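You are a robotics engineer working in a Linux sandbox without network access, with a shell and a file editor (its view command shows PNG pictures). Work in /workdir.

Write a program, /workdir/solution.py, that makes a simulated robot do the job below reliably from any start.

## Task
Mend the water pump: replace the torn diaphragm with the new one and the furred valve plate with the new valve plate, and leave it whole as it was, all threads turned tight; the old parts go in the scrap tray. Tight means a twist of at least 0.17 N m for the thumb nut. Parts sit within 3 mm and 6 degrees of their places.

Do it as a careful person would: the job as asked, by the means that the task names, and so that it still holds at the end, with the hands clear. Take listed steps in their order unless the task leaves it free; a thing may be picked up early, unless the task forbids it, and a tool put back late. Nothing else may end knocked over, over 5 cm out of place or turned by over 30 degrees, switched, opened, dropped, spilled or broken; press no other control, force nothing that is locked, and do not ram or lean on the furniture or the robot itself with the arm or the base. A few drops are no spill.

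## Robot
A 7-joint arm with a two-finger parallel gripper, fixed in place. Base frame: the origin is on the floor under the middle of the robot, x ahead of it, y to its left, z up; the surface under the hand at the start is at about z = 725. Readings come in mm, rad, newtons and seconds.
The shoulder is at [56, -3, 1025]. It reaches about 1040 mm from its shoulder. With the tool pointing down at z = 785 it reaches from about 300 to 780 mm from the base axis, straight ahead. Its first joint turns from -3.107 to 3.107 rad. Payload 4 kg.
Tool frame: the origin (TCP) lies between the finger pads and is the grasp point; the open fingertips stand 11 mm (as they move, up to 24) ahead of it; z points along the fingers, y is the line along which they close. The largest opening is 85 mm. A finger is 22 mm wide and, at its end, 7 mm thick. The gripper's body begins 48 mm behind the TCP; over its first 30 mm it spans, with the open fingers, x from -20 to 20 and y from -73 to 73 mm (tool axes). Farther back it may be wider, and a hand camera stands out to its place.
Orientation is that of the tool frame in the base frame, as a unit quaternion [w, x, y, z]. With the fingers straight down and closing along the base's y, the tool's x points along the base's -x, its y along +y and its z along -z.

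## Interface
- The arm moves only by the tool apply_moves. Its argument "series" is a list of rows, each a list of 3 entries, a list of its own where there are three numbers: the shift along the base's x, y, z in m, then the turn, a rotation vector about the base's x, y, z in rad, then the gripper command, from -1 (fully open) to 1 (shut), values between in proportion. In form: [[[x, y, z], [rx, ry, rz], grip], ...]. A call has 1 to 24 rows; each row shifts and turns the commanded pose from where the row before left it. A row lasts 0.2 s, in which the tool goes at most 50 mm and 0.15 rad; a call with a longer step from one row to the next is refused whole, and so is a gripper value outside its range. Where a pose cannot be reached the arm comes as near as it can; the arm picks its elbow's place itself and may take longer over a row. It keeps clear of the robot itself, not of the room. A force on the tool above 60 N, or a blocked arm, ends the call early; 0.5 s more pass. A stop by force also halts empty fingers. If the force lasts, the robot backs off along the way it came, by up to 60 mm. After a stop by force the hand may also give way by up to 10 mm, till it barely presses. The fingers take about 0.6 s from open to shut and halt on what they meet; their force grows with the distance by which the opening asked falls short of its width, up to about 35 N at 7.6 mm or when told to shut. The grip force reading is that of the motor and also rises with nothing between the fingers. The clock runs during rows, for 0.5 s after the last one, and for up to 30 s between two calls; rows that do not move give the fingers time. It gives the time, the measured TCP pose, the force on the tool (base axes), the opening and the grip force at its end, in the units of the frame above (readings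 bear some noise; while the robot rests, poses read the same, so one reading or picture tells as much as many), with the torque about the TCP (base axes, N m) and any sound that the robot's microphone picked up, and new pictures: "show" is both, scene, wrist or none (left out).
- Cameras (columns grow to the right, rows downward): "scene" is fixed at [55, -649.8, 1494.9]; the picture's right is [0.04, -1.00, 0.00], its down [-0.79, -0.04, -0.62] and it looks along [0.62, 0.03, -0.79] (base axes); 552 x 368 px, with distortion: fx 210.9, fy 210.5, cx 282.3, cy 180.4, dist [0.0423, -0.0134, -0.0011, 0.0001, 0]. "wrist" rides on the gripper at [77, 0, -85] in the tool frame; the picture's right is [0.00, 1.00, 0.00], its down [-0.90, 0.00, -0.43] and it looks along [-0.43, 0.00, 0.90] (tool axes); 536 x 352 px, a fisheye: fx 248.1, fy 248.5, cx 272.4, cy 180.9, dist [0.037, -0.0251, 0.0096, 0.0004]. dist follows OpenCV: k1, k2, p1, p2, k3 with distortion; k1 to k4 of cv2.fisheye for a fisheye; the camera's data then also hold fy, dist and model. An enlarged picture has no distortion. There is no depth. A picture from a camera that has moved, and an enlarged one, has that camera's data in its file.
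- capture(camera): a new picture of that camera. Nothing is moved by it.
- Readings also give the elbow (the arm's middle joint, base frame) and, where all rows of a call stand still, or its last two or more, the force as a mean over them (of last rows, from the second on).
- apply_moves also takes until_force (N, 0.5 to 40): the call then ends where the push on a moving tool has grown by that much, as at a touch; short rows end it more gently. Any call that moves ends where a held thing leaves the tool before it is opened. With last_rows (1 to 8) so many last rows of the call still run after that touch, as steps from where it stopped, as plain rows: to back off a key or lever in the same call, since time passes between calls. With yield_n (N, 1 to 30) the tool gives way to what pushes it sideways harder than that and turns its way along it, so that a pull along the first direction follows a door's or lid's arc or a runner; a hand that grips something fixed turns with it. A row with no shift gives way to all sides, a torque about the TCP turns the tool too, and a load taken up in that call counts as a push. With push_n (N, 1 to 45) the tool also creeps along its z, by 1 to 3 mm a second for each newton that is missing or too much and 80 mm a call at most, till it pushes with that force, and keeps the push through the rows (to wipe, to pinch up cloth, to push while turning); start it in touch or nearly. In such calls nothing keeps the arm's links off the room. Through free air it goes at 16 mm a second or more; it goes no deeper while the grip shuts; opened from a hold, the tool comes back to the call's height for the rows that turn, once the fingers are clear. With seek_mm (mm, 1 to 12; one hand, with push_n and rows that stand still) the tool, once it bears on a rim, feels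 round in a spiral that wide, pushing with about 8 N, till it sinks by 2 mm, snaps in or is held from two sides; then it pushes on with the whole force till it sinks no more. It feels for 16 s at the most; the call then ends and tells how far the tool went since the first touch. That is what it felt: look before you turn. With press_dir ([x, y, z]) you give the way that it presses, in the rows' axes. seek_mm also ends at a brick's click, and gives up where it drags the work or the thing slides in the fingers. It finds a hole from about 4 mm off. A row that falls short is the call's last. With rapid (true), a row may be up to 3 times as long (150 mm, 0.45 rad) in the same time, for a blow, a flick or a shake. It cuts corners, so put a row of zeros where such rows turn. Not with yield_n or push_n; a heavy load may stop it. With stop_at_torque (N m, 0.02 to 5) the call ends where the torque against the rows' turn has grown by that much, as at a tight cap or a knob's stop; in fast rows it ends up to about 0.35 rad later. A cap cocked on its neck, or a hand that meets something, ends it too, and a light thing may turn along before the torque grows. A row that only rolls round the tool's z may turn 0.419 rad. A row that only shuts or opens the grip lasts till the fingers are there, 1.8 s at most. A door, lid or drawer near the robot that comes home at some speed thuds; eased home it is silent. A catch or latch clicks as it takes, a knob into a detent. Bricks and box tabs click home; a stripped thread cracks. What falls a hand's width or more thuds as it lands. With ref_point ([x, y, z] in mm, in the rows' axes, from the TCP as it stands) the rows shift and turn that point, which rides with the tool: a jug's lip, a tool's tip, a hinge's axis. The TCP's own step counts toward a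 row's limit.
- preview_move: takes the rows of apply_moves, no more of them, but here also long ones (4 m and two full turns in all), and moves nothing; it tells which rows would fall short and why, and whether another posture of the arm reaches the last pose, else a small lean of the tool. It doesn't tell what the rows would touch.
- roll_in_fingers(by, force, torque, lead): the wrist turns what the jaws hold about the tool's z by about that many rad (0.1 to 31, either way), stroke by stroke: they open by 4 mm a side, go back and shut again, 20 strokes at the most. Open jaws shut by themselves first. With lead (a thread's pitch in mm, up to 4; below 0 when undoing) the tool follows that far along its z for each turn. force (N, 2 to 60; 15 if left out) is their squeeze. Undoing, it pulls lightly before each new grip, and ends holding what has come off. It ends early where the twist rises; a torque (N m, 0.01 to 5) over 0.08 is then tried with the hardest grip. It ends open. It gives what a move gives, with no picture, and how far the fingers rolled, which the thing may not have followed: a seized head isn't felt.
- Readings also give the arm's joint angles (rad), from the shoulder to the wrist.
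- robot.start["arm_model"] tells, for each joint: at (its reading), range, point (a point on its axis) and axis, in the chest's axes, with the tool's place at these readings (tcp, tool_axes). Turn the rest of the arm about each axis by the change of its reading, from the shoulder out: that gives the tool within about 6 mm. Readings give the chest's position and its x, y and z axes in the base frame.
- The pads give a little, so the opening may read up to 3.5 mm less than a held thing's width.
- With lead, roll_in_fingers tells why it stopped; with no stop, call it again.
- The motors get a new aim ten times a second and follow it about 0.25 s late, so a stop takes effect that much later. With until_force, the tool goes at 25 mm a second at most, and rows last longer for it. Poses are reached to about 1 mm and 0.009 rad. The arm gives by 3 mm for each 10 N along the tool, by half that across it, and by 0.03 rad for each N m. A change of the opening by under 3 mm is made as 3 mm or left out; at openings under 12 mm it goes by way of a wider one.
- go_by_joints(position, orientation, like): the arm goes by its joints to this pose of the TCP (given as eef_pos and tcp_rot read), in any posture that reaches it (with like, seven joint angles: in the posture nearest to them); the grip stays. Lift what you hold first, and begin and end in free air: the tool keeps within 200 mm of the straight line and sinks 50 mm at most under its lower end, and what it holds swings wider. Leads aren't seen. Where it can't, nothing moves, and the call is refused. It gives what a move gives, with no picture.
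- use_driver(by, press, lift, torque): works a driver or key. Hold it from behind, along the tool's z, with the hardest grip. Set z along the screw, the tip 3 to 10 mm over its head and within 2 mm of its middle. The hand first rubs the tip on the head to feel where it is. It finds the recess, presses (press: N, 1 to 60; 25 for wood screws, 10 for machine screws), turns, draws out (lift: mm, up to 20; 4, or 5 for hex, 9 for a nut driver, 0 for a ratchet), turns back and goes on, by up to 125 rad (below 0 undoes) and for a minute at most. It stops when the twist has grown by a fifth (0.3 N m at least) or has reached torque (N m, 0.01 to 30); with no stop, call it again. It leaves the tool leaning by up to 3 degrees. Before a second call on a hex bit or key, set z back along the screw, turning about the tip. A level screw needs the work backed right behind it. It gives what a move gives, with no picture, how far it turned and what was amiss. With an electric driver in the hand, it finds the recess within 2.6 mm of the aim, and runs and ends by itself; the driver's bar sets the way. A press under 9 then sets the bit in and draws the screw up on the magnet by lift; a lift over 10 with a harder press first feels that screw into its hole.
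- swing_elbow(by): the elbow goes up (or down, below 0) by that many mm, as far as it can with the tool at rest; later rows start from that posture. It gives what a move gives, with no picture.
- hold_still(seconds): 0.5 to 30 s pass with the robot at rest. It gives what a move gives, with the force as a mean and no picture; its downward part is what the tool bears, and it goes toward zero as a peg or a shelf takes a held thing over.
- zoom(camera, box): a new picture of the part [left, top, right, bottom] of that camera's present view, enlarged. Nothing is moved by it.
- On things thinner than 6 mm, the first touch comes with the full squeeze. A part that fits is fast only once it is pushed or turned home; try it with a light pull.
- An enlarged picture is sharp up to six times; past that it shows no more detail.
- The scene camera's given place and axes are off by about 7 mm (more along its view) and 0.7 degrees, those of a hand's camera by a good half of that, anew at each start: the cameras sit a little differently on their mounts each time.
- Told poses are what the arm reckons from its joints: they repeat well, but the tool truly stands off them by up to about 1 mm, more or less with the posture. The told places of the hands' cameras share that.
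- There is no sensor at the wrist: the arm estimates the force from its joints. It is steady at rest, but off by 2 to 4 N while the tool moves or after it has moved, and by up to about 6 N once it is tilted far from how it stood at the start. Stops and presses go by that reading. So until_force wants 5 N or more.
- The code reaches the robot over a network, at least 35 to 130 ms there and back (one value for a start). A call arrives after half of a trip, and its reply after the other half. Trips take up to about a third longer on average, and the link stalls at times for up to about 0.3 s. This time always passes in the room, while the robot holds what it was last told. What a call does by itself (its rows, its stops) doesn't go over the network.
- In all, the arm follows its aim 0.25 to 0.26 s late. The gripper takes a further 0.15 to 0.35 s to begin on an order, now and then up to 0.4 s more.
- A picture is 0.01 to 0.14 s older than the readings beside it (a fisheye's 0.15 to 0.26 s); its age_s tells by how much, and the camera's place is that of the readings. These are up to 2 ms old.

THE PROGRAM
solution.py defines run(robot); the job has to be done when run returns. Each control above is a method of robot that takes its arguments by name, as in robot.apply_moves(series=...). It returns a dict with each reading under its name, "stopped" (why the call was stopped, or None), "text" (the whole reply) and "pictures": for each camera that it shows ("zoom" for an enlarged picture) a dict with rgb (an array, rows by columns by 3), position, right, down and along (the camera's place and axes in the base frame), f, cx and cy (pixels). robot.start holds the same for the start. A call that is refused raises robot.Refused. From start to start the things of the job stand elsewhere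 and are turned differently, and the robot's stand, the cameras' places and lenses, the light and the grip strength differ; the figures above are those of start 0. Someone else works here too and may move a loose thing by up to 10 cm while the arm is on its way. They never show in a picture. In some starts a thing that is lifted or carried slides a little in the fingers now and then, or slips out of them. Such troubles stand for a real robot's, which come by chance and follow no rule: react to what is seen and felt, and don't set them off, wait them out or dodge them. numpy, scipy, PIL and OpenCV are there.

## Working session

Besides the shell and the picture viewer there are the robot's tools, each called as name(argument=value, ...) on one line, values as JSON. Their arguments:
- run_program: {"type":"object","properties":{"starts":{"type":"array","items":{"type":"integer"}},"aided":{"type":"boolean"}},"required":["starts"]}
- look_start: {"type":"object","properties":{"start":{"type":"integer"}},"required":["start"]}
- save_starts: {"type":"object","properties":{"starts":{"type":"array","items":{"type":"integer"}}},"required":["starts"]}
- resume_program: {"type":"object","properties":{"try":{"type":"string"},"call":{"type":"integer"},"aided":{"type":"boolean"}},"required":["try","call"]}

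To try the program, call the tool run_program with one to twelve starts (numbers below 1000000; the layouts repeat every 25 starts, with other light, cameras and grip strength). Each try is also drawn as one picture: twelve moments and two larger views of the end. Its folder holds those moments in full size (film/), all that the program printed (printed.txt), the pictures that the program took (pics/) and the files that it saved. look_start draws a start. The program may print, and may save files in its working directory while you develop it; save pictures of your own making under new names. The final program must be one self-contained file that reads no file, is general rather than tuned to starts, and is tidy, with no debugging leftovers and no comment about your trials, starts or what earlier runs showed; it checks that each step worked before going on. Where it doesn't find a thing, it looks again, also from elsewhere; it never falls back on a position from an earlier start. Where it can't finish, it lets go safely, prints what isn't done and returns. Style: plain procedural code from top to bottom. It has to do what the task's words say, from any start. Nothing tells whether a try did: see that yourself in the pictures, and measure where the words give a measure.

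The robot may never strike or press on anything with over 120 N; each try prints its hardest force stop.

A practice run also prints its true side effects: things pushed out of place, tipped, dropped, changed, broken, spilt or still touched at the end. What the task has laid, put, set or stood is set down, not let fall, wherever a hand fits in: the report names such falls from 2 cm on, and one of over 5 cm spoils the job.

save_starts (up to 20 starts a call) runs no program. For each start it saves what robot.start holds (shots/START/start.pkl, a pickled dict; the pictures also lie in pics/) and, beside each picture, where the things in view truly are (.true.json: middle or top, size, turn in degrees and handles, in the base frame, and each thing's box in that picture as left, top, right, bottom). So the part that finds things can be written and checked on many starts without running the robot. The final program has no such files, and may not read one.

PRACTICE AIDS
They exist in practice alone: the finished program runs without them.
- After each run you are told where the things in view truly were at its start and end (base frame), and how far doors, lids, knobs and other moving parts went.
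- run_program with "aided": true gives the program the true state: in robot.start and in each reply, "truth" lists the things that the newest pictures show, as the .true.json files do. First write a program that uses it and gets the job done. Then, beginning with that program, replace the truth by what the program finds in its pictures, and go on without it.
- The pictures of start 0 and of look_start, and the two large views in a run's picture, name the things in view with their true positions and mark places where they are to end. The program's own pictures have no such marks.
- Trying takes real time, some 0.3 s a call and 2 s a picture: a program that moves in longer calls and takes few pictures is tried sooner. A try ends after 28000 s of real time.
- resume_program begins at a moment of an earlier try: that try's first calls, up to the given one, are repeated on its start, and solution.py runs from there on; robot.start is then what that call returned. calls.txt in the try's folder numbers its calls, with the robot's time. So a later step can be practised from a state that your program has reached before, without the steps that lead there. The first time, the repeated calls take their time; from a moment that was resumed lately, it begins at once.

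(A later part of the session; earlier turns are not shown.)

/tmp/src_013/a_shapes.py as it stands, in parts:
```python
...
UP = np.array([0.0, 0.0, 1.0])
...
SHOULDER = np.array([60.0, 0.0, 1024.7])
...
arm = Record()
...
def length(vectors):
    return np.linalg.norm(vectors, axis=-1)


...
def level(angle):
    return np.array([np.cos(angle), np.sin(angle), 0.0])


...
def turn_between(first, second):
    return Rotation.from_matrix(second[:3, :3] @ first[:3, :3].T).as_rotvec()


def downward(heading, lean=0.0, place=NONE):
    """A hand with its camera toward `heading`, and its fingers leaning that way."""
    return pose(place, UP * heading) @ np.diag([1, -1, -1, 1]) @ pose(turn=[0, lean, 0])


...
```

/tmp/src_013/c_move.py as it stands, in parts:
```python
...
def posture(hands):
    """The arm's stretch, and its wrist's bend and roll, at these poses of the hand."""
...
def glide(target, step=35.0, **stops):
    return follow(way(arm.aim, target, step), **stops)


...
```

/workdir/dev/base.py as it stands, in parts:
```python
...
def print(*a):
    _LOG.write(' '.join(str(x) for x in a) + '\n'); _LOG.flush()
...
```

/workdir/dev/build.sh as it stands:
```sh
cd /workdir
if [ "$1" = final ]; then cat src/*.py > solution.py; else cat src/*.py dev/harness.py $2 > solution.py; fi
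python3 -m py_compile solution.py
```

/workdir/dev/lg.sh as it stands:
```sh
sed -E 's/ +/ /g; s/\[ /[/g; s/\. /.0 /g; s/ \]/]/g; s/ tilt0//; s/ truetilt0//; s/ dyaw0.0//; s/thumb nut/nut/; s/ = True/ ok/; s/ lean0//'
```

run_program(starts=[0], aided=true)

```text
start 0: the program ran to its end; ended at 63 s after 42 calls; force stops 0; side effects: none; picture: runs/014_start0/film.png
truly, at the start (base frame, mm): new diaphragm middle [389.0, -599.0, 730.0], turned -156.0 degrees; new valve plate middle [450.0, -671.0, 731.0], turned -175.0 degrees; pump head middle [470.0, -499.0, 832.0], turned -135.0 degrees; thumb nut middle [470.0, -456.0, 852.0], turned -135.0 degrees; thumb nut middle [513.0, -499.0, 852.0], turned -135.0 degrees; thumb nut middle [428.0, -499.0, 852.0], turned -135.0 degrees; thumb nut middle [470.0, -541.0, 852.0], turned -135.0 degrees; scrap top [258.0, -711.0, 729.0], turned -135.0 degrees; pump motor middle [470.0, -499.0, 788.0], turned -135.0 degrees
truly, at the end (base frame, mm): new diaphragm middle [389.0, -599.0, 730.0], turned -156.0 degrees; new valve plate middle [450.0, -671.0, 731.0], turned -175.0 degrees; pump head middle [470.0, -499.0, 832.0], turned -135.0 degrees; thumb nut middle [470.0, -456.0, 852.0], turned -135.0 degrees; thumb nut middle [513.0, -499.0, 852.0], turned -135.0 degrees; thumb nut middle [428.0, -499.0, 852.0], turned -135.0 degrees; thumb nut middle [470.0, -541.0, 852.0], turned -135.0 degrees; scrap top [258.0, -711.0, 729.0], turned -135.0 degrees; pump motor middle [470.0, -499.0, 788.0], turned -135.0 degrees
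 roll -0.01 err 1 0.01 t=9 [80.9, -68.0, 1440.0]
A(420, 960, 0.6, 0.3) [-1.9, 0.23, -1.04, 2.26, -0.22, 0.23, 0.64] model bend 0.35 roll 1.30 err 1 0.00 t=11 [23.9, -81.9, 1436.1]
A(420, 950, 0.9, 0.3) [-2.1, 0.56, -1.3, 2.52, -0.24, -0.38, 0.86] model bend 0.63 roll 2.74 err 2 0.01 t=14 [-59.9, -184.9, 1383.0]
A(420, 950, 1.0, -0.3) [-2.12, 0.68, -1.44, 2.53, -0.59, -0.48, 0.86] model bend 0.62 roll 2.43 err 6 0.48 t=17 [-83.0, -216.1, 1357.0]
A(420, 1000, 0.6, -1) [-2.11, 0.68, -1.43, 2.52, -0.57, -0.49, 0.8] model bend 0.62 roll 2.39 err 46 1.07 t=20 [-82.0, -215.9, 1357.0]
A(420, 1050, 0, -1) [-2.27, 0.52, -1.23, 2.15, -0.67, 0.5, 0.58] model bend 0.94 roll 1.06 err 46 1.07 t=23 [-78.9, -150.0, 1392.9]
A(420, 1060, 0, 0) [-1.76, 0.88, -1.02, 1.4, -0.13, 1.46, 0.71] model bend 1.69 roll 1.22 err 46 1.07 t=27 [-9.0, -314.2, 1297.0]
clock: 30.1
eef_pos: [357.1, -297.1, 1065.4]
tcp_rot: [-0.001, 0.925, -0.381, -0.001]
ft_force: [-0.6, 0.6, 1.0]
ft_torque: [-0.11, 0.01, -0.09]
grip_width: 85.2
grasp_force: 0.0
joint angles: [-0.824, 0.269, -0.045, 1.48, 0.01, 1.395, -0.003]
elbow: [132.1, -85.9, 1430.9]
chest position: [-0.1, 0.1
unwound [-0.83, 0.27, -0.04, 1.48, 0.01, 1.4, -0.0] model bend 1.40 roll 0.01 err 1 0.00 t=31 [131.9, -86.1, 1429.9]
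B(380, 980, 0.6, 1.5) [-1.45, 0.38, -0.29, 1.82, -0.5, 1.2, 2.13] model bend 1.25 roll 2.22 err 1 0.01 t=35 [72.8, -155.1, 1416.0]
B(380, 940, 0.9, 0.7) [-1.76, 0.35, -0.35, 2.43, -1.44, 0.76, 2.63] model bend 0.89 roll 2.65 err 1 0.01 t=38 [27.9, -139.0, 1421.0]
B(380, 940, 1.0, 0) [-1.76, 0.31, -0.41, 2.53, -1.7, 0.7, 2.76] model bend 0.83 roll 2.73 err 1 0.57 t=41 [29.9, -122.9, 1425.8]
B(380, 940, 0.9, -0.7) [-2.27, 0.58, -1.14, 2.53, -2.04, 0.32, 3.06] model bend 0.85 roll 2.75 err 2 1.23 t=45 [-92.0, -165.1, 1381.0]
B(380, 980, 0.6, -1.5) [-2.28, 0.58, -1.14, 2.53, -2.04, 0.31, 3.05] model bend 0.86 roll 2.73 err 38 2.03 t=49 [-95.0, -166.1, 1379.1]
B(420, 1060, 0, 0) [-2.28, 0.57, -1.14, 2.52, -2.04, 0.32, 3.04] model bend 0.86 roll 2.72 err 121 1.05 t=51 [-93.0, -164.1, 1380.9]
clock: 61.0
eef_pos: [357.2, -296.4, 1065.5]
tcp_rot: [-0.001, 0.924, -0.382, 0.0]
ft_force: [-1.6, -0.4, 0.3]
ft_torque: [0.0, -0.11, 0.12]
grip_width: 85.2
grasp_force: 0.0
joint angles: [-0.813, 0.267, -0.031, 1.484, 0.007, 1.393, -0.002]
elbow: [132.2, -84.0, 1431.0]
chest position: [-0.1, 0.1, 
unwound [-0.81, 0.27, -0.03, 1.48, 0.01, 1.39, -0.0] model bend 1.39 roll 0.00 err 0 0.00 t=62 [132.2, -84.0, 1431.0]
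The pump is mended.
```

```bash
cd /workdir && head -4 runs/014_start0/printed.txt; grep -rhi -o '.\{60\}short.\{100\}' runs/*/printed.txt runs/*/log.txt | sort | uniq -c | sort -rn | head
```

```text
start [-0.96, 0.29, 0.0, 1.46, 0.0, 1.4, -2.18] model bend 1.40 roll -2.18 err 0 0.00 t=1 [122.8, -99.9, 1429.0]
A(420, 1000, 0, 0) [-1.12, 0.35, -0.46, 1.62, 0.17, 1.21, -0.16] model bend 1.20 roll -0.01 err 1 0.01 t=6 [116.0, -130.9, 1420.9]
A(420, 980, 0.3, 0) [-1.19, 0.18, -0.46, 1.96, 0.15, 0.73, -0.14] model bend 0.73 roll -0.01 err 1 0.01 t=9 [80.9, -68.0, 1440.0]
A(420, 960, 0.6, 0.3) [-1.9, 0.23, -1.04, 2.26, -0.22, 0.23, 0.64] model bend 0.35 roll 1.30 err 1 0.00 t=11 [23.9, -81.9, 1436.1]
      1 t: row 1 (row 1: joint 4 at its end (1 is at the shoulder); short by 585.0 mm and 0.0 rad; no clear posture reaches the last pose from here)', 'would fall short': 'r
      1 t: row 1 (row 1: joint 4 at its end (1 is at the shoulder); short by 533.0 mm and 0.0 rad; no clear posture reaches the last pose from here)', 'would fall short': 'r
```

```bash
cd /workdir && cat > dev/x_flip.py <<'E'
def mend(to_do):
    global read
    _read = read
    def read(r):
        print({k: r[k] for k in r if k not in ('text', 'pictures', 'truth', 'chest position', 'chest axes', 'ft_force', 'ft_torque', 'grasp_force', 'tcp_rot', 'elbow', 'grip_width')}); return _read(r)
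    out = -0.785
    def at(dist, z, lean, aside=0.0):
        return downward(out + aside, lean, SHOULDER * (1, 1, 0) + dist * level(out) + UP * z)
    for a in [(420, 1000, 0, 0), (420, 950, 0.9, 0.3), (420, 950, 1.0, -0.3), (500, 1050, 0, 0), (800, 1100, 0, 0)]:
        arm.aim = arm.hand
        glide(at(*a)); print(a, f'err {length((arm.aim-arm.hand)[:3,3]):.0f} {length(turn_between(arm.aim, arm.hand)):.2f}')
    read = _read; arm.aim = arm.hand
E
sh dev/build.sh dev dev/x_flip.py
```

```text
(no output)
```

run_program(starts=[0], aided=true)

```text
start 0: the program ran to its end; ended at 15 s after 7 calls; force stops 0; side effects: none; picture: runs/015_start0/film.png
truly, at the start (base frame, mm): new diaphragm middle [389.0, -599.0, 730.0], turned -156.0 degrees; new valve plate middle [450.0, -671.0, 731.0], turned -175.0 degrees; pump head middle [470.0, -499.0, 832.0], turned -135.0 degrees; thumb nut middle [470.0, -456.0, 852.0], turned -135.0 degrees; thumb nut middle [513.0, -499.0, 852.0], turned -135.0 degrees; thumb nut middle [428.0, -499.0, 852.0], turned -135.0 degrees; thumb nut middle [470.0, -541.0, 852.0], turned -135.0 degrees; scrap top [258.0, -711.0, 729.0], turned -135.0 degrees; pump motor middle [470.0, -499.0, 788.0], turned -135.0 degrees
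truly, at the end (base frame, mm): new diaphragm middle [389.0, -599.0, 730.0], turned -156.0 degrees; new valve plate middle [450.0, -671.0, 731.0], turned -175.0 degrees; pump head middle [470.0, -499.0, 832.0], turned -135.0 degrees; thumb nut middle [470.0, -456.0, 852.0], turned -135.0 degrees; thumb nut middle [513.0, -499.0, 852.0], turned -135.0 degrees; thumb nut middle [428.0, -499.0, 852.0], turned -135.0 degrees; thumb nut middle [470.0, -541.0, 852.0], turned -135.0 degrees; scrap top [258.0, -711.0, 729.0], turned -135.0 degrees; pump motor middle [470.0, -499.0, 788.0], turned -135.0 degrees
{'stopped': None, 'clock': 4.0, 'eef_pos': [357.6, -297.3, 1000.5], 'joint angles': [-1.127, 0.351, -0.468, 1.623, 0.168, 1.21, -0.159], "joints allow a turn about the tool's z of": [3.142, -4.189]}
(420, 1000, 0, 0) err 1 0.00
{'stopped': None, 'clock': 6.6, 'eef_pos': [357.4, -297.7, 951.2], 'joint angles': [-2.124, 0.623, -1.365, 2.529, -0.386, -0.41, 1.019], "joints allow a turn about the tool's z of": [4.712, -2.094]}
(420, 950, 0.9, 0.3) err 1 0.01
{'stopped': None, 'clock': 7.7, 'eef_pos': [357.2, -298.2, 951.2], 'joint angles': [-2.126, 0.665, -1.421, 2.531, -0.545, -0.452, 1.031], 'out of reach, approached as far as the arm can': 'row 2 (row 2: joint 4 at its end (1 is at the shoulder); short by 2.0 mm and 0.14 rad)', "joints allow a turn about the tool's z of": [4.887, -3.316]}
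{'stopped': None, 'clock': 8.5, 'eef_pos': [358.1, -299.1, 952.2], 'joint angles': [-2.121, 0.672, -1.428, 2.532, -0.557, -0.473, 1.004], 'out of reach, approached as far as the arm can': 'row 1 (row 1: joint 4 at its end (1 is at the shoulder); short by 1.0 mm and 0.105 rad)', "joints allow a turn about the tool's z of": [4.712, -3.316]}
(420, 950, 1.0, -0.3) err 3 0.52
{'stopped': None, 'clock': 11.7, 'eef_pos': [412.9, -354.2, 1049.9], 'joint angles': [-0.935, 0.482, -0.25, 1.23, 0.115, 1.445, -0.091], "joints allow a turn about the tool's z of": [3.316, -3.84]}
(500, 1050, 0, 0) err 1 0.01
{'stopped': None, 'clock': 14.1, 'eef_pos': [514.7, -455.1, 1072.8], 'joint angles': [-0.792, 1.058, -0.169, 0.019, 0.162, 2.061, 0.002], 'out of reach, approached as far as the arm can': 'row 5 (row 5: joint 4, 6 at its end (1 is at the shoulder); short by 24.0 mm and 0.0 rad)', "joints allow a turn about the tool's z of": [2.967, -2.967]}
(800, 1100, 0, 0) err 159 0.01
The pump is mended.
```

```bash
cd /workdir
grep -H -E '!STOP|!SOUND|!DROP' runs/012_*/log.txt runs/011_*/log.txt runs/013_start85/log.txt | sh dev/lg.sh | cut -c1-230; echo; grep -H 'left the tool' runs/013_*/log.txt runs/010*/log.txt runs/009*/log.txt | cut -c1-120
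```

```text
runs/012_start56/log.txt: 1110 #437 !STOP stopped in row 5: the held thing left the tool; the commanded pose is now the measured one [1.9, 1.3, -1.3]
runs/012_start56/log.txt: 1110 #437 !SOUND heard thud
runs/011_start0/log.txt: 274 #187 !STOP the twist at the wrist rose to the torque asked for [-1.7, -0.7, 0.8]
runs/011_start0/log.txt: 286 #188 !STOP the twist at the wrist rose to the torque asked for [-2.0, 0.4, 2.3]
runs/011_start0/log.txt: 312 #199 !STOP the twist at the wrist rose to the torque asked for [0.2, -0.8, 0.8]
runs/011_start0/log.txt: 324 #200 !STOP the twist at the wrist rose to the torque asked for [-0.5, -1.8, 2.0]
runs/011_start0/log.txt: 353 #211 !STOP the twist at the wrist rose to the torque asked for [-1.7, -0.1, 1.1]
runs/011_start0/log.txt: 365 #212 !STOP the twist at the wrist rose to the torque asked for [-0.8, -1.4, 2.0]
runs/011_start0/log.txt: 392 #222 !STOP the twist at the wrist rose to the torque asked for [-0.2, -1.4, 0.5]
runs/011_start0/log.txt: 404 #223 !STOP the twist at the wrist rose to the torque asked for [-1.5, 0.5, 0.6]
runs/011_start1/log.txt: 265 #183 !STOP the twist at the wrist rose to the torque asked for [0.2, -0.3, 1.1]
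runs/011_start1/log.txt: 277 #184 !STOP the twist at the wrist rose to the torque asked for [1.7, -1.1, 0.0]
runs/011_start1/log.txt: 308 #199 !STOP the twist at the wrist rose to the torque asked for [-0.1, 1.1, 0.0]
runs/011_start1/log.txt: 320 #200 !STOP the twist at the wrist rose to the torque asked for [-0.1, 0.9, 0.5]
runs/011_start1/log.txt: 349 #212 !STOP the twist at the wrist rose to the torque asked for [-0.3, 0.6, 0.2]
runs/011_start1/log.txt: 361 #213 !STOP the twist at the wrist rose to the torque asked for [0.6, 0.8, 1.4]
runs/011_start1/log.txt: 388 #224 !STOP the twist at the wrist rose to the torque asked for [0.7, -0.1, 1.5]
runs/011_start1/log.txt: 400 #225 !STOP the twist at the wrist rose to the torque asked for [0.2, 0.3, 0.0]
runs/011_start28/log.txt: 267 #184 !STOP the twist at the wrist rose to the torque asked for [0.1, -0.9, 0.0]
runs/011_start28/log.txt: 279 #185 !STOP the twist at the wrist rose to the torque asked for [0.0, -1.6, -0.6]
runs/011_start28/log.txt: 305 #196 !STOP the twist at the wrist rose to the torque asked for [0.3, 0.2, 3.1]
runs/011_start28/log.txt: 317 #197 !STOP the twist at the wrist rose to the torque asked for [-0.5, -2.1, -0.5]
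runs/011_start28/log.txt: 345 #208 !STOP the twist at the wrist rose to the torque asked for [-0.3, -0.3, 1.2]
runs/011_start28/log.txt: 356 #209 !STOP the twist at the wrist rose to the torque asked for [0.3, -1.7, 0.3]
runs/011_start28/log.txt: 387 #224 !STOP the twist at the wrist rose to the torque asked for [0.5, -0.3, -0.6]
runs/011_start28/log.txt: 398 #225 !STOP the twist at the wrist rose to the torque asked for [-0.2, -0.7, -1.1]
runs/011_start5/log.txt: 262 #188 !STOP the twist at the wrist rose to the torque asked for [0.7, -1.4, -0.8]
runs/011_start5/log.txt: 274 #189 !STOP the twist at the wrist rose to the torque asked for [-0.5, 1.0, -0.8]
runs/011_start5/log.txt: 299 #201 !STOP the twist at the wrist rose to the torque asked for [0.0, 0.0, -0.1]
runs/011_start5/log.txt: 311 #202 !STOP the twist at the wrist rose to the torque asked for [0.9, 0.2, -0.1]
runs/011_start5/log.txt: 337 #213 !STOP the twist at the wrist rose to the torque asked for [0.9, -0.2, -1.7]
runs/011_start5/log.txt: 349 #214 !STOP the twist at the wrist rose to the torque asked for [0.5, -0.2, -0.2]
runs/011_start5/log.txt: 378 #229 !STOP the twist at the wrist rose to the torque asked for [1.0, -0.6, -0.4]
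runs/011_start5/log.txt: 390 #230 !STOP the twist at the wrist rose to the torque asked for [1.2, -2.2, -0.9]
runs/013_start85/log.txt: 172 #68 !SOUND heard thud
runs/013_start85/log.txt: 502 #197 !SOUND heard thud
runs/013_start85/log.txt: 503 #198 !DROP nut row 12/18 at[327.3 -574.0 878.6] err[9.3 23.0 142.6] truetilt76 pump [363.4 -392.2 787.5]
runs/013_start85/log.txt: 764 #424 !STOP stopped in row 2: the held thing left the tool; the commanded pose is now the measured one [-0.9, -0.9, 4.7]
runs/013_start85/log.txt: 764 #425 !STOP stopped in row 2: the held thing left the tool; the commanded pose is now the measured one [-0.3, -0.2, 2.2]
runs/013_start85/log.txt: 974 #535 !STOP stopped in row 9: the held thing left the tool; the commanded pose is now the measured one [-1.2, -0.1, 3.0]
runs/013_start85/log.txt: 974 #535 !SOUND heard thud
runs/013_start85/log.txt: 1108 #614 !SOUND heard thud
runs/013_start85/log.txt: 1110 #615 !DROP new diaphragm row 6/15 at[223.4 -406.5 867.9] err[0.4 2.5 137.9] dyaw-0.4 pump [361.4 -392.7 787.6]
runs/013_start85/log.txt: 1174 #662 !SOUND heard thud
runs/013_start85/log.txt: 1176 #663 !DROP new valve plate row 5/12 at[416.6 -466.8 868.8] err[-1.4 0.2 137.8] dyaw1.9 pump [361.8 -392.4 787.6]
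runs/013_start85/log.txt: 1201 #681 !SOUND heard thud
runs/013_start85/log.txt: 1202 #682 !DROP new valve plate row 4/11 at[417.9 -466.6 869.3] err[0.9 0.4 138.3] pump [361.8 -392.4 787.6]
runs/013_start85/log.txt: 1249 #716 !DROP pump head row 1/13 at[426.9 -162.3 823.7] err[-1.1 -21.3 73.7] dyaw9.1 pump [361.8 -392.1 787.5]
runs/013_start85/log.txt: 1326 #756 !SOUND heard thud
runs/013_start85/log.txt: 1327 #757 !DROP nut row 4/11 at[490.6 -266.2 878.2] err[-7.4 -12.2 142.2] truetilt75 pump [361.7 -392.1 787.7]
runs/013_start85/log.txt: 1542 #848 !SOUND heard thud
runs/013_start85/log.txt: 1543 #849 !DROP nut row 6/12 at[480.6 -428.0 878.2] err[0.6 1.0 141.2] pump [362.4 -393.2 788.4]

runs/013_start84/log.txt:   659 #242  !STOP stopped in row 3: the held thing left the tool; the commanded pose is now th
runs/013_start85/log.txt:   764 #424     !STOP stopped in row 2: the held thing left the tool; the commanded pose is now
runs/013_start85/log.txt:   764 #425     !STOP stopped in row 2: the held thing left the tool; the commanded pose is now
runs/013_start85/log.txt:   974 #535   !STOP stopped in row 9: the held thing left the tool; the commanded pose is now t
```

```bash
cd /workdir && awk '{n=substr($2,2)+0} (n>=62&&n<=76)||(n>=415&&n<=432)||(n>=528&&n<=542)' runs/013_start85/log.txt | grep -v -E '^ *[0-9]+ #[0-9]+ +>' | sh dev/lg.sh | cut -c1-210; echo; grep -B4 -A8 'left the tool' runs/012_start56/log.txt | grep -v -E '^ *[0-9]+ #[0-9]+ +>' | sh dev/lg.sh | cut -c1-200
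```

```text
 172 #68 !SOUND heard thud
 178 #70 < unscrew nut 0 = at[364.1 -349.9 866.9] err[-41.9 42.1 14.9] STROKES 5.5(853,-178) 3.9(854,49) 4.0(855,-84) 4.0(856,143) 4.0(856,10) 4.0(857,-125) 4.0(858,102) 4.0(858,-32) 4.0(859,-163) 4.0(861,64) 2
 178 #71 - take_hold nut = False at[364.1 -349.9 866.9] err[-41.9 42.1 14.9] hand[363.9 -350.0 891.2] j7=0.07 w=0.0 
 182 #75 - fits_at nut [271.7 -199.7 736.8] True = [fit0.54] q0.38@75 .31 .54 .37 
 182 #75 < find nut [364.1 -349.9 866.9] True = at[276.2 -193.8 735.2] tilt75 err[5.2 -0.8 -0.8] truetilt75 7s
 182 #75 < find_again nut = at[276.2 -193.8 735.2] tilt75 err[5.2 -0.8 -0.8] truetilt75 7s
 182 #75 - plan nut slope0 NONE 1s
 182 #75 - plan nut slope9 lean 22>47 roll -2.4>0.0 goal[491.7 -264.7 725.5] 0s
 753 #416 < release nut = at[334.5 -584.4 735.1] tilt75 err[-0.5 0.6 -0.9] truetilt75 
 753 #416 < set_aside nut = at[334.5 -584.4 735.1] tilt75 err[-0.5 0.6 -0.9] truetilt75 35s
 753 #416 - plan nut slope0 NONE 0s
 753 #416 - plan nut slope75 lean 0>0 roll 0.1>0.1 goal[326.7 -574.7 732.1] 0s
 756 #418 - refresh nut ok at[334.7 -584.2 735.2] tilt75 err[-0.3 0.8 -0.8] truetilt75 q0.63@418 
 756 #418 - plan nut slope75 lean 8>0 roll -0.0>0.1 goal[326.7 -574.7 732.1] 0s
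 761 #422 - take_hold nut ok at[334.7 -584.2 735.2] tilt75 err[-0.3 0.8 -0.8] truetilt75 hand[342.7 -591.9 753.4] lean8 j7=-0.32 w=24.8 q0.67@422 q0.69@422 
 762 #423 - lift nut ok at[334.1 -583.7 743.1] tilt75 err[0.1 1.3 -0.9] truetilt75 hand[342.5 -591.8 761.6] lean8 j7=-0.31 w=24.8 
 762 #423 < pick nut ok at[334.1 -583.7 743.1] tilt75 err[0.1 1.3 -0.9] truetilt75 8s
 762 #423 - plan nut slope0 NONE 0s
 762 #423 - plan nut slope75 lean 8>0 roll -0.0>0.1 goal[326.7 -574.7 732.1] 0s
 764 #424 !STOP stopped in row 2: the held thing left the tool; the commanded pose is now the measured one [-0.9, -0.9, 4.7]
 764 #424 < bring RAISED Slipped('a part slipped out of the fingers') hand[342.8 -592.7 773.6] lean8 j7=-0.30 w=0.0
 764 #424 < set_aside RAISED Slipped('a part slipped out of the fingers') hand[342.8 -592.7 773.6] lean8 j7=-0.30 w=0.0
 764 #425 !STOP stopped in row 2: the held thing left the tool; the commanded pose is now the measured one [-0.3, -0.2, 2.2]
 769 #429 - fits_at nut [326.7 -587.2 736.8] True = [fit0.58] q0.33@429 .32 .58 .35 
 769 #429 < find nut [334.4 -584.6 755.1] True = at[326.8 -585.1 735.1] tilt75 err[-0.2 -0.1 -0.9] truetilt75 6s
 769 #429 < find_again nut = at[326.8 -585.1 735.1] tilt75 err[-0.2 -0.1 -0.9] truetilt75 6s
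 769 #429 - plan nut slope0 NONE 0s
 769 #429 - plan nut slope9 lean 18>51 roll 0.2>-2.2 goal[326.7 -574.7 725.5] 0s
 774 #431 - refresh nut ok at[327.3 -584.5 735.2] tilt75 err[0.3 0.5 -0.8] truetilt75 q0.61@431 
 774 #431 - plan nut slope9 lean 21>51 roll 0.1>-2.2 goal[326.7 -574.7 725.5] 0s
 967 #532 - take_hold pump head ok at[362.1 -391.6 830.8] err[0.1 0.4 -1.2] dyaw-0.4 hand[362.0 -392.4 863.8] j7=0.05 w=34.0 q0.55@532 q0.55@532 
 970 #533 - lift pump head ok at[361.2 -391.8 879.2] err[-0.8 0.2 -0.8] dyaw-0.4 hand[361.8 -392.2 911.7] j7=0.06 w=34.0 6s
 970 #533 < pick pump head ok at[361.2 -391.8 879.2] err[-0.8 0.2 -0.8] dyaw-0.4 19s
 974 #535 !STOP stopped in row 9: the held thing left the tool; the commanded pose is now the measured one [-1.2, -0.1, 3.0]
 974 #535 !SOUND heard thud
 974 #535 < bring RAISED Slipped('a part slipped out of the fingers') hand[427.8 -162.3 915.5] lean1 j7=-0.25 w=22.1
 976 #539 - fits_at pump head [426.7 -177.2 748.9] True = [fit0.72] q0.72@539 .45 .23 .40 32s
 976 #539 < find pump head [426.9 -162.2 883.0] True = at[423.1 -177.7 748.6] err[0.1 -0.7 -1.4] dyaw-0.4 36s
 976 #539 < find_again pump head = at[423.1 -177.7 748.6] err[0.1 -0.7 -1.4] dyaw-0.4 36s
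 1010 #541 - refresh pump head ok at[423.0 -177.7 748.9] err[-0.0 -0.7 -1.1] dyaw-0.2 q0.62@541 

 1108 #436 - lift nut ok at[371.0 -350.2 746.4] err[-0.0 -0.2 0.4] hand[370.9 -350.2 770.2] j7=0.58 w=24.0 
 1108 #436 < pick nut ok at[371.0 -350.2 746.4] err[-0.0 -0.2 0.4] 13s
 1108 #436 - plan nut = lean 0>0 roll -0.1>0.0 goal[336.4 -533.8 846.5] 
 1110 #437 !STOP stopped in row 5: the held thing left the tool; the commanded pose is now the measured one [1.9, 1.3, -1.3]
 1110 #437 !SOUND heard thud
 1110 #437 < bring RAISED Slipped() hand[371.0 -351.3 902.3] j7=0.42 w=0.0
 1113 #441 - fits_at nut [388.5 -361.4 738.0] True = [fit0.35 fit0.27 fit0.53 fit0.49] 
 1113 #442 - fits_at nut [278.5 -586.4 738.0] True = [fit0.00 fit0.00 fit0.00 fit0.00 fit0.31 fit0.23 fit0.44 fit0.31 fit0.28 fit0.37 fit0.45 fit0.32] 
 1113 #443 - fits_at nut [271.0 -613.9 738.0] True = [fit0.00 fit0.00 fit0.00 fit0.00 fit0.29 fit0.32 fit0.42 fit0.33 fit0.34 fit0.31 fit0.31 fit0.46] 
 1113 #444 - fits_at nut [113.5 -548.9 738.0] True = [fit0.63 fit0.33 fit0.47 fit0.43] 
 1113 #445 - fits_at nut [588.5 -163.9 738.0] True = [fit0.24 fit0.30 fit0.24 fit0.36] 
```

```bash
cd /workdir && python3 - <<'E'
import glob,re,collections
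C=collections.Counter()
for f in sorted(glob.glob('runs/01[23]_*/log.txt')):
    for l in open(f):
        if '< unscrew' in l and 'STROKES' in l:
            s=re.findall(r'(-?\d+\.\d)(\((\d+),(-?\d+)\))?',l.split('STROKES')[1])
            C[tuple(x[2] for x in s[-4:]), len(s)]+=1
            if any(x[2] and int(x[2])>859 for x in s): print(f, [(x[0],x[2],x[3]) for x in s[-5:]])
for k,v in C.most_common(): print(k,v)
E
grep -E '> put_on|!DROP nut|> take_off' runs/013_start85/log.txt | sh dev/lg.sh | cut -c1-80; sed -n 60,72p runs/013_start85/calls.txt
```

```text
runs/012_start58/log.txt [('4.0', '857', '75'), ('4.0', '858', '-56'), ('4.0', '858', '169'), ('4.0', '860', '39'), ('2.3', '859', '170')]
runs/012_start60/log.txt [('4.0', '857', '95'), ('4.0', '858', '-43'), ('4.0', '858', '-175'), ('4.0', '861', '50'), ('2.3', '859', '-180')]
runs/013_start58/log.txt [('4.0', '857', '110'), ('4.0', '858', '-20'), ('4.0', '858', '-153'), ('4.0', '861', '76'), ('1.9', '858', '-168')]
runs/013_start85/log.txt [('4.0', '858', '102'), ('4.0', '858', '-32'), ('4.0', '859', '-163'), ('4.0', '861', '64'), ('2.2', '', '')]
runs/013_start85/log.txt [('4.0', '857', '108'), ('4.0', '858', '-23'), ('4.0', '859', '-154'), ('4.0', '862', '74'), ('2.0', '858', '77')]
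(('858', '858', '859', '859'), 10) 23
(('858', '858', '859', '858'), 10) 9
(('857', '858', '859', '859'), 10) 9
(('857', '858', '859', '859'), 9) 7
(('857', '858', '858', '859'), 9) 6
(('857', '858', '858', '858'), 9) 6
(('858', '858', '858', '859'), 10) 5
(('857', '858', '858', '859'), 10) 5
(('857', '858', '859', '858'), 9) 3
(('857', '858', '859', '858'), 10) 2
(('858', '859', '858', '859'), 11) 2
(('858', '859', '859', '859'), 11) 2
(('858', '859', '858', '859'), 10) 1
(('858', '858', '859', '858'), 9) 1
(('858', '859', '859', '858'), 10) 1
(('858', '858', '860', '859'), 11) 1
(('857', '858', '858', '858'), 10) 1
(('858', '858', '861', '859'), 11) 1
(('858', '859', '859', '859'), 10) 1
(('858', '858', '861', '858'), 11) 1
(('857', '858', '858', '859'), 8) 1
(('858', '859', '858', '858'), 10) 1
(('858', '859', '861', ''), 11) 1
(('858', '859', '862', '858'), 11) 1
 64 #42 > take_off nut 0
 257 #126 > take_off nut 1
 380 #162 > take_off nut 2
 823 #475 > take_off nut 3
 1310 #742 > put_on nut 0
 1525 #835 > put_on nut 1
 1696 #898 > put_on nut 2
 1842 #941 > put_on nut 3
60 134.1 s apply_moves
61 138.5 s apply_moves
62 143.4 s apply_moves
63 147.9 s apply_moves
64 152.8 s apply_moves
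65 157.2 s apply_moves
66 161.9 s apply_moves
67 166.3 s apply_moves
68 171.8 s apply_moves
69 175.2 s apply_moves
70 177.7 s apply_moves
71 178.5 s apply_moves
72 179.9 s apply_moves
```

```bash
cd /workdir && ls runs/013_start85 runs/013_start85/film | head -40; cat runs/013_start85/printed.txt; grep -rl "not set down" runs/013_* 2>/dev/null | head; grep -E '\- lower' runs/013_start85/log.txt | sh dev/lg.sh | cut -c1-170
```

```text
runs/013_start85:
calls.txt
film
film.png
fits.pkl
log.txt
map.png
pics
printed.txt
solution.py

runs/013_start85/film:
00_0s.png
01_44s.png
02_97s.png
03_172s.png
04_273s.png
05_433s.png
06_706s.png
07_869s.png
08_1070s.png
09_1352s.png
10_1676s.png
11_1993s.png
The pump is mended.
 216 #95 - lower nut ok at[485.7 -254.1 734.6] tilt75 err[-0.3 0.9 -1.4] truetilt73 hand[479.6 -252.6 755.8] lean19 j7=-0.19 w=24.5 F[-3.5,0.1,1.3]z755.8 7s
 254 #123 - lower nut ok at[491.8 -265.5 735.0] err[0.8 0.5 -3.0] truetilt2 hand[496.7 -258.2 765.9] lean41 j7=-1.52 w=24.5 F[0.9,0.7,1.7]z765.9 8s
 377 #159 - lower nut ok at[539.7 -424.8 737.1] err[-0.3 0.2 -0.9] hand[539.2 -423.8 760.3] lean1 j7=-0.47 w=24.8 F[-2.0,-0.1,1.5]z760.3 6s
 563 #243 - lower nut ok at[327.1 -586.4 734.7] tilt75 err[0.1 1.6 -1.3] truetilt75 hand[323.3 -598.2 753.6] lean14 j7=-0.61 w=24.5 F[-1.0,0.4,2.1]z753.6 9s
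 586 #265 - lower nut ok at[333.1 -585.2 734.7] tilt75 err[0.1 0.8 -1.3] truetilt75 hand[339.2 -594.8 753.3] lean1 j7=-0.28 w=24.8 
 607 #283 - lower nut ok at[332.0 -585.1 735.0] tilt75 err[-0.0 0.9 -1.0] truetilt75 hand[337.8 -594.7 753.2] j7=-0.27 w=24.8 F[-0.5,-1.0,2.0]z753.2 
 628 #301 - lower nut ok at[332.6 -585.1 734.6] tilt75 err[-0.4 0.9 -1.4] truetilt74 hand[338.1 -594.1 753.6] lean1 j7=-0.28 w=24.5 F[-2.4,0.4,0.4]z753.6 
 646 #317 - lower nut ok at[332.8 -585.0 734.9] tilt75 err[-0.2 1.0 -1.1] truetilt75 hand[339.1 -594.9 753.7] lean1 j7=-0.25 w=24.8 F[0.6,-1.2,1.0]z753.7 
 666 #335 - lower nut ok at[332.5 -584.9 734.7] tilt75 err[-0.5 1.1 -1.3] truetilt75 hand[338.6 -595.1 753.2] lean1 j7=-0.25 w=24.8 F[-0.6,-0.9,2.0]z753.2 
 687 #356 - lower nut ok at[332.2 -584.9 735.0] tilt75 err[0.2 1.1 -1.0] truetilt75 hand[337.8 -594.3 753.6] j7=-0.24 w=24.8 F[-0.8,-1.0,1.3]z753.6 
 710 #377 - lower nut ok at[333.4 -585.0 735.0] tilt75 err[0.4 1.0 -1.0] truetilt75 hand[339.4 -594.7 753.9] j7=-0.24 w=24.8 F[-2.6,-2.1,1.8]z753.9 6s
 739 #404 - lower nut = False at[338.6 -571.1 753.1] tilt75 err[-0.4 0.9 1.1] truetilt121 hand[359.4 -565.3 769.5] lean31 j7=0.84 w=22.4 F[0.8,0.5,0.4]z759.8 F[0.2,0.7,0.
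 750 #413 - lower nut ok at[332.4 -585.9 735.7] tilt75 err[-0.6 0.1 -0.3] truetilt75 hand[333.0 -586.2 763.2] lean16 j7=-0.47 w=22.4 F[-1.6,1.6,2.7]z763.2 12s
 797 #451 - lower nut ok at[324.7 -576.4 737.4] tilt8 err[0.7 0.6 -0.6] truetilt7 hand[335.3 -570.6 763.2] lean52 j7=-2.25 w=25.2 F[0.8,-0.8,0.4]z763.2 7s
 821 #472 - lower nut ok at[327.2 -574.5 736.9] err[0.2 0.5 -1.1] hand[327.3 -574.4 760.4] j7=-0.31 w=24.1 F[0.5,0.7,-0.2]z760.4 9s
 951 #517 - lower nut ok at[559.8 -342.1 736.3] err[-1.2 0.9 -1.7] truetilt1 hand[561.4 -343.0 759.6] lean1 j7=-0.16 w=24.5 F[-0.3,0.4,2.6]z759.6 
 1021 #551 - lower pump head ok at[427.1 -162.3 749.0] err[-0.9 0.7 -1.0] dyaw0.3 hand[427.4 -162.3 780.5] j7=-0.32 w=34.0 F[-0.4,-0.4,1.2]z780.5 
 1052 #571 - lower furred valve plate ok at[163.8 -616.8 734.1] err[-0.2 1.2 -0.9] dyaw-0.2 hand[164.2 -617.3 749.0] j7=0.11 w=56.1 F[-1.3,-0.9,2.3]z749.0 6s
 1089 #596 - lower torn diaphragm ok at[116.8 -570.0 733.2] err[-0.2 0.0 -0.8] dyaw-0.2 hand[116.7 -569.6 749.6] j7=0.64 w=55.8 F[-1.4,-0.3,0.6]z749.6 6s
 1155 #645 - lower new diaphragm ok at[361.8 -392.5 811.4] err[-0.2 0.5 -0.6] dyaw-0.2 hand[361.8 -392.2 828.0] j7=0.19 w=55.8 F[-1.0,-0.2,0.6]z828.0 7s
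 1230 #702 - lower new valve plate ok at[361.7 -392.1 822.0] err[-0.3 0.9 -1.0] dyaw-0.4 hand[362.4 -392.6 837.1] j7=0.20 w=58.1 F[-2.7,-1.6,2.0]z837.1 
 1307 #739 - lower pump head ok at[362.2 -392.1 830.9] err[-0.8 0.9 -1.1] dyaw-0.2 hand[362.5 -392.2 863.4] j7=0.16 w=34.0 F[-2.3,0.8,1.3]z863.4 15s
 1362 #781 - lower nut ok at[487.2 -264.0 736.8] err[0.2 0.0 -1.2] hand[478.9 -259.6 766.6] lean41 j7=0.53 w=24.5 F[-2.6,-0.2,1.6]z766.6 7s
 1399 #806 - lower nut ok at[360.9 -349.7 857.6] err[-0.1 0.3 -0.4] hand[361.7 -350.2 881.5] j7=-2.16 w=24.8 F[-1.3,-0.2,2.3]z881.5 6s
 1570 #873 - lower nut ok at[362.7 -434.6 858.0] err[-0.3 0.4 0.0] hand[363.0 -434.9 881.4] lean1 j7=-2.38 w=24.8 F[-0.7,-0.6,1.1]z881.4 9s
 1715 #912 - lower nut ok at[404.5 -391.8 857.9] err[-0.5 0.2 -0.1] hand[405.6 -392.2 881.8] lean1 j7=-2.24 w=24.5 F[0.0,-0.6,1.3]z881.8 
 1862 #956 - lower nut ok at[319.8 -393.0 858.0] err[-0.2 -0.0 -0.0] hand[320.3 -393.4 881.2] j7=-2.24 w=24.5 F[-0.8,-0.1,2.8]z881.2 
```

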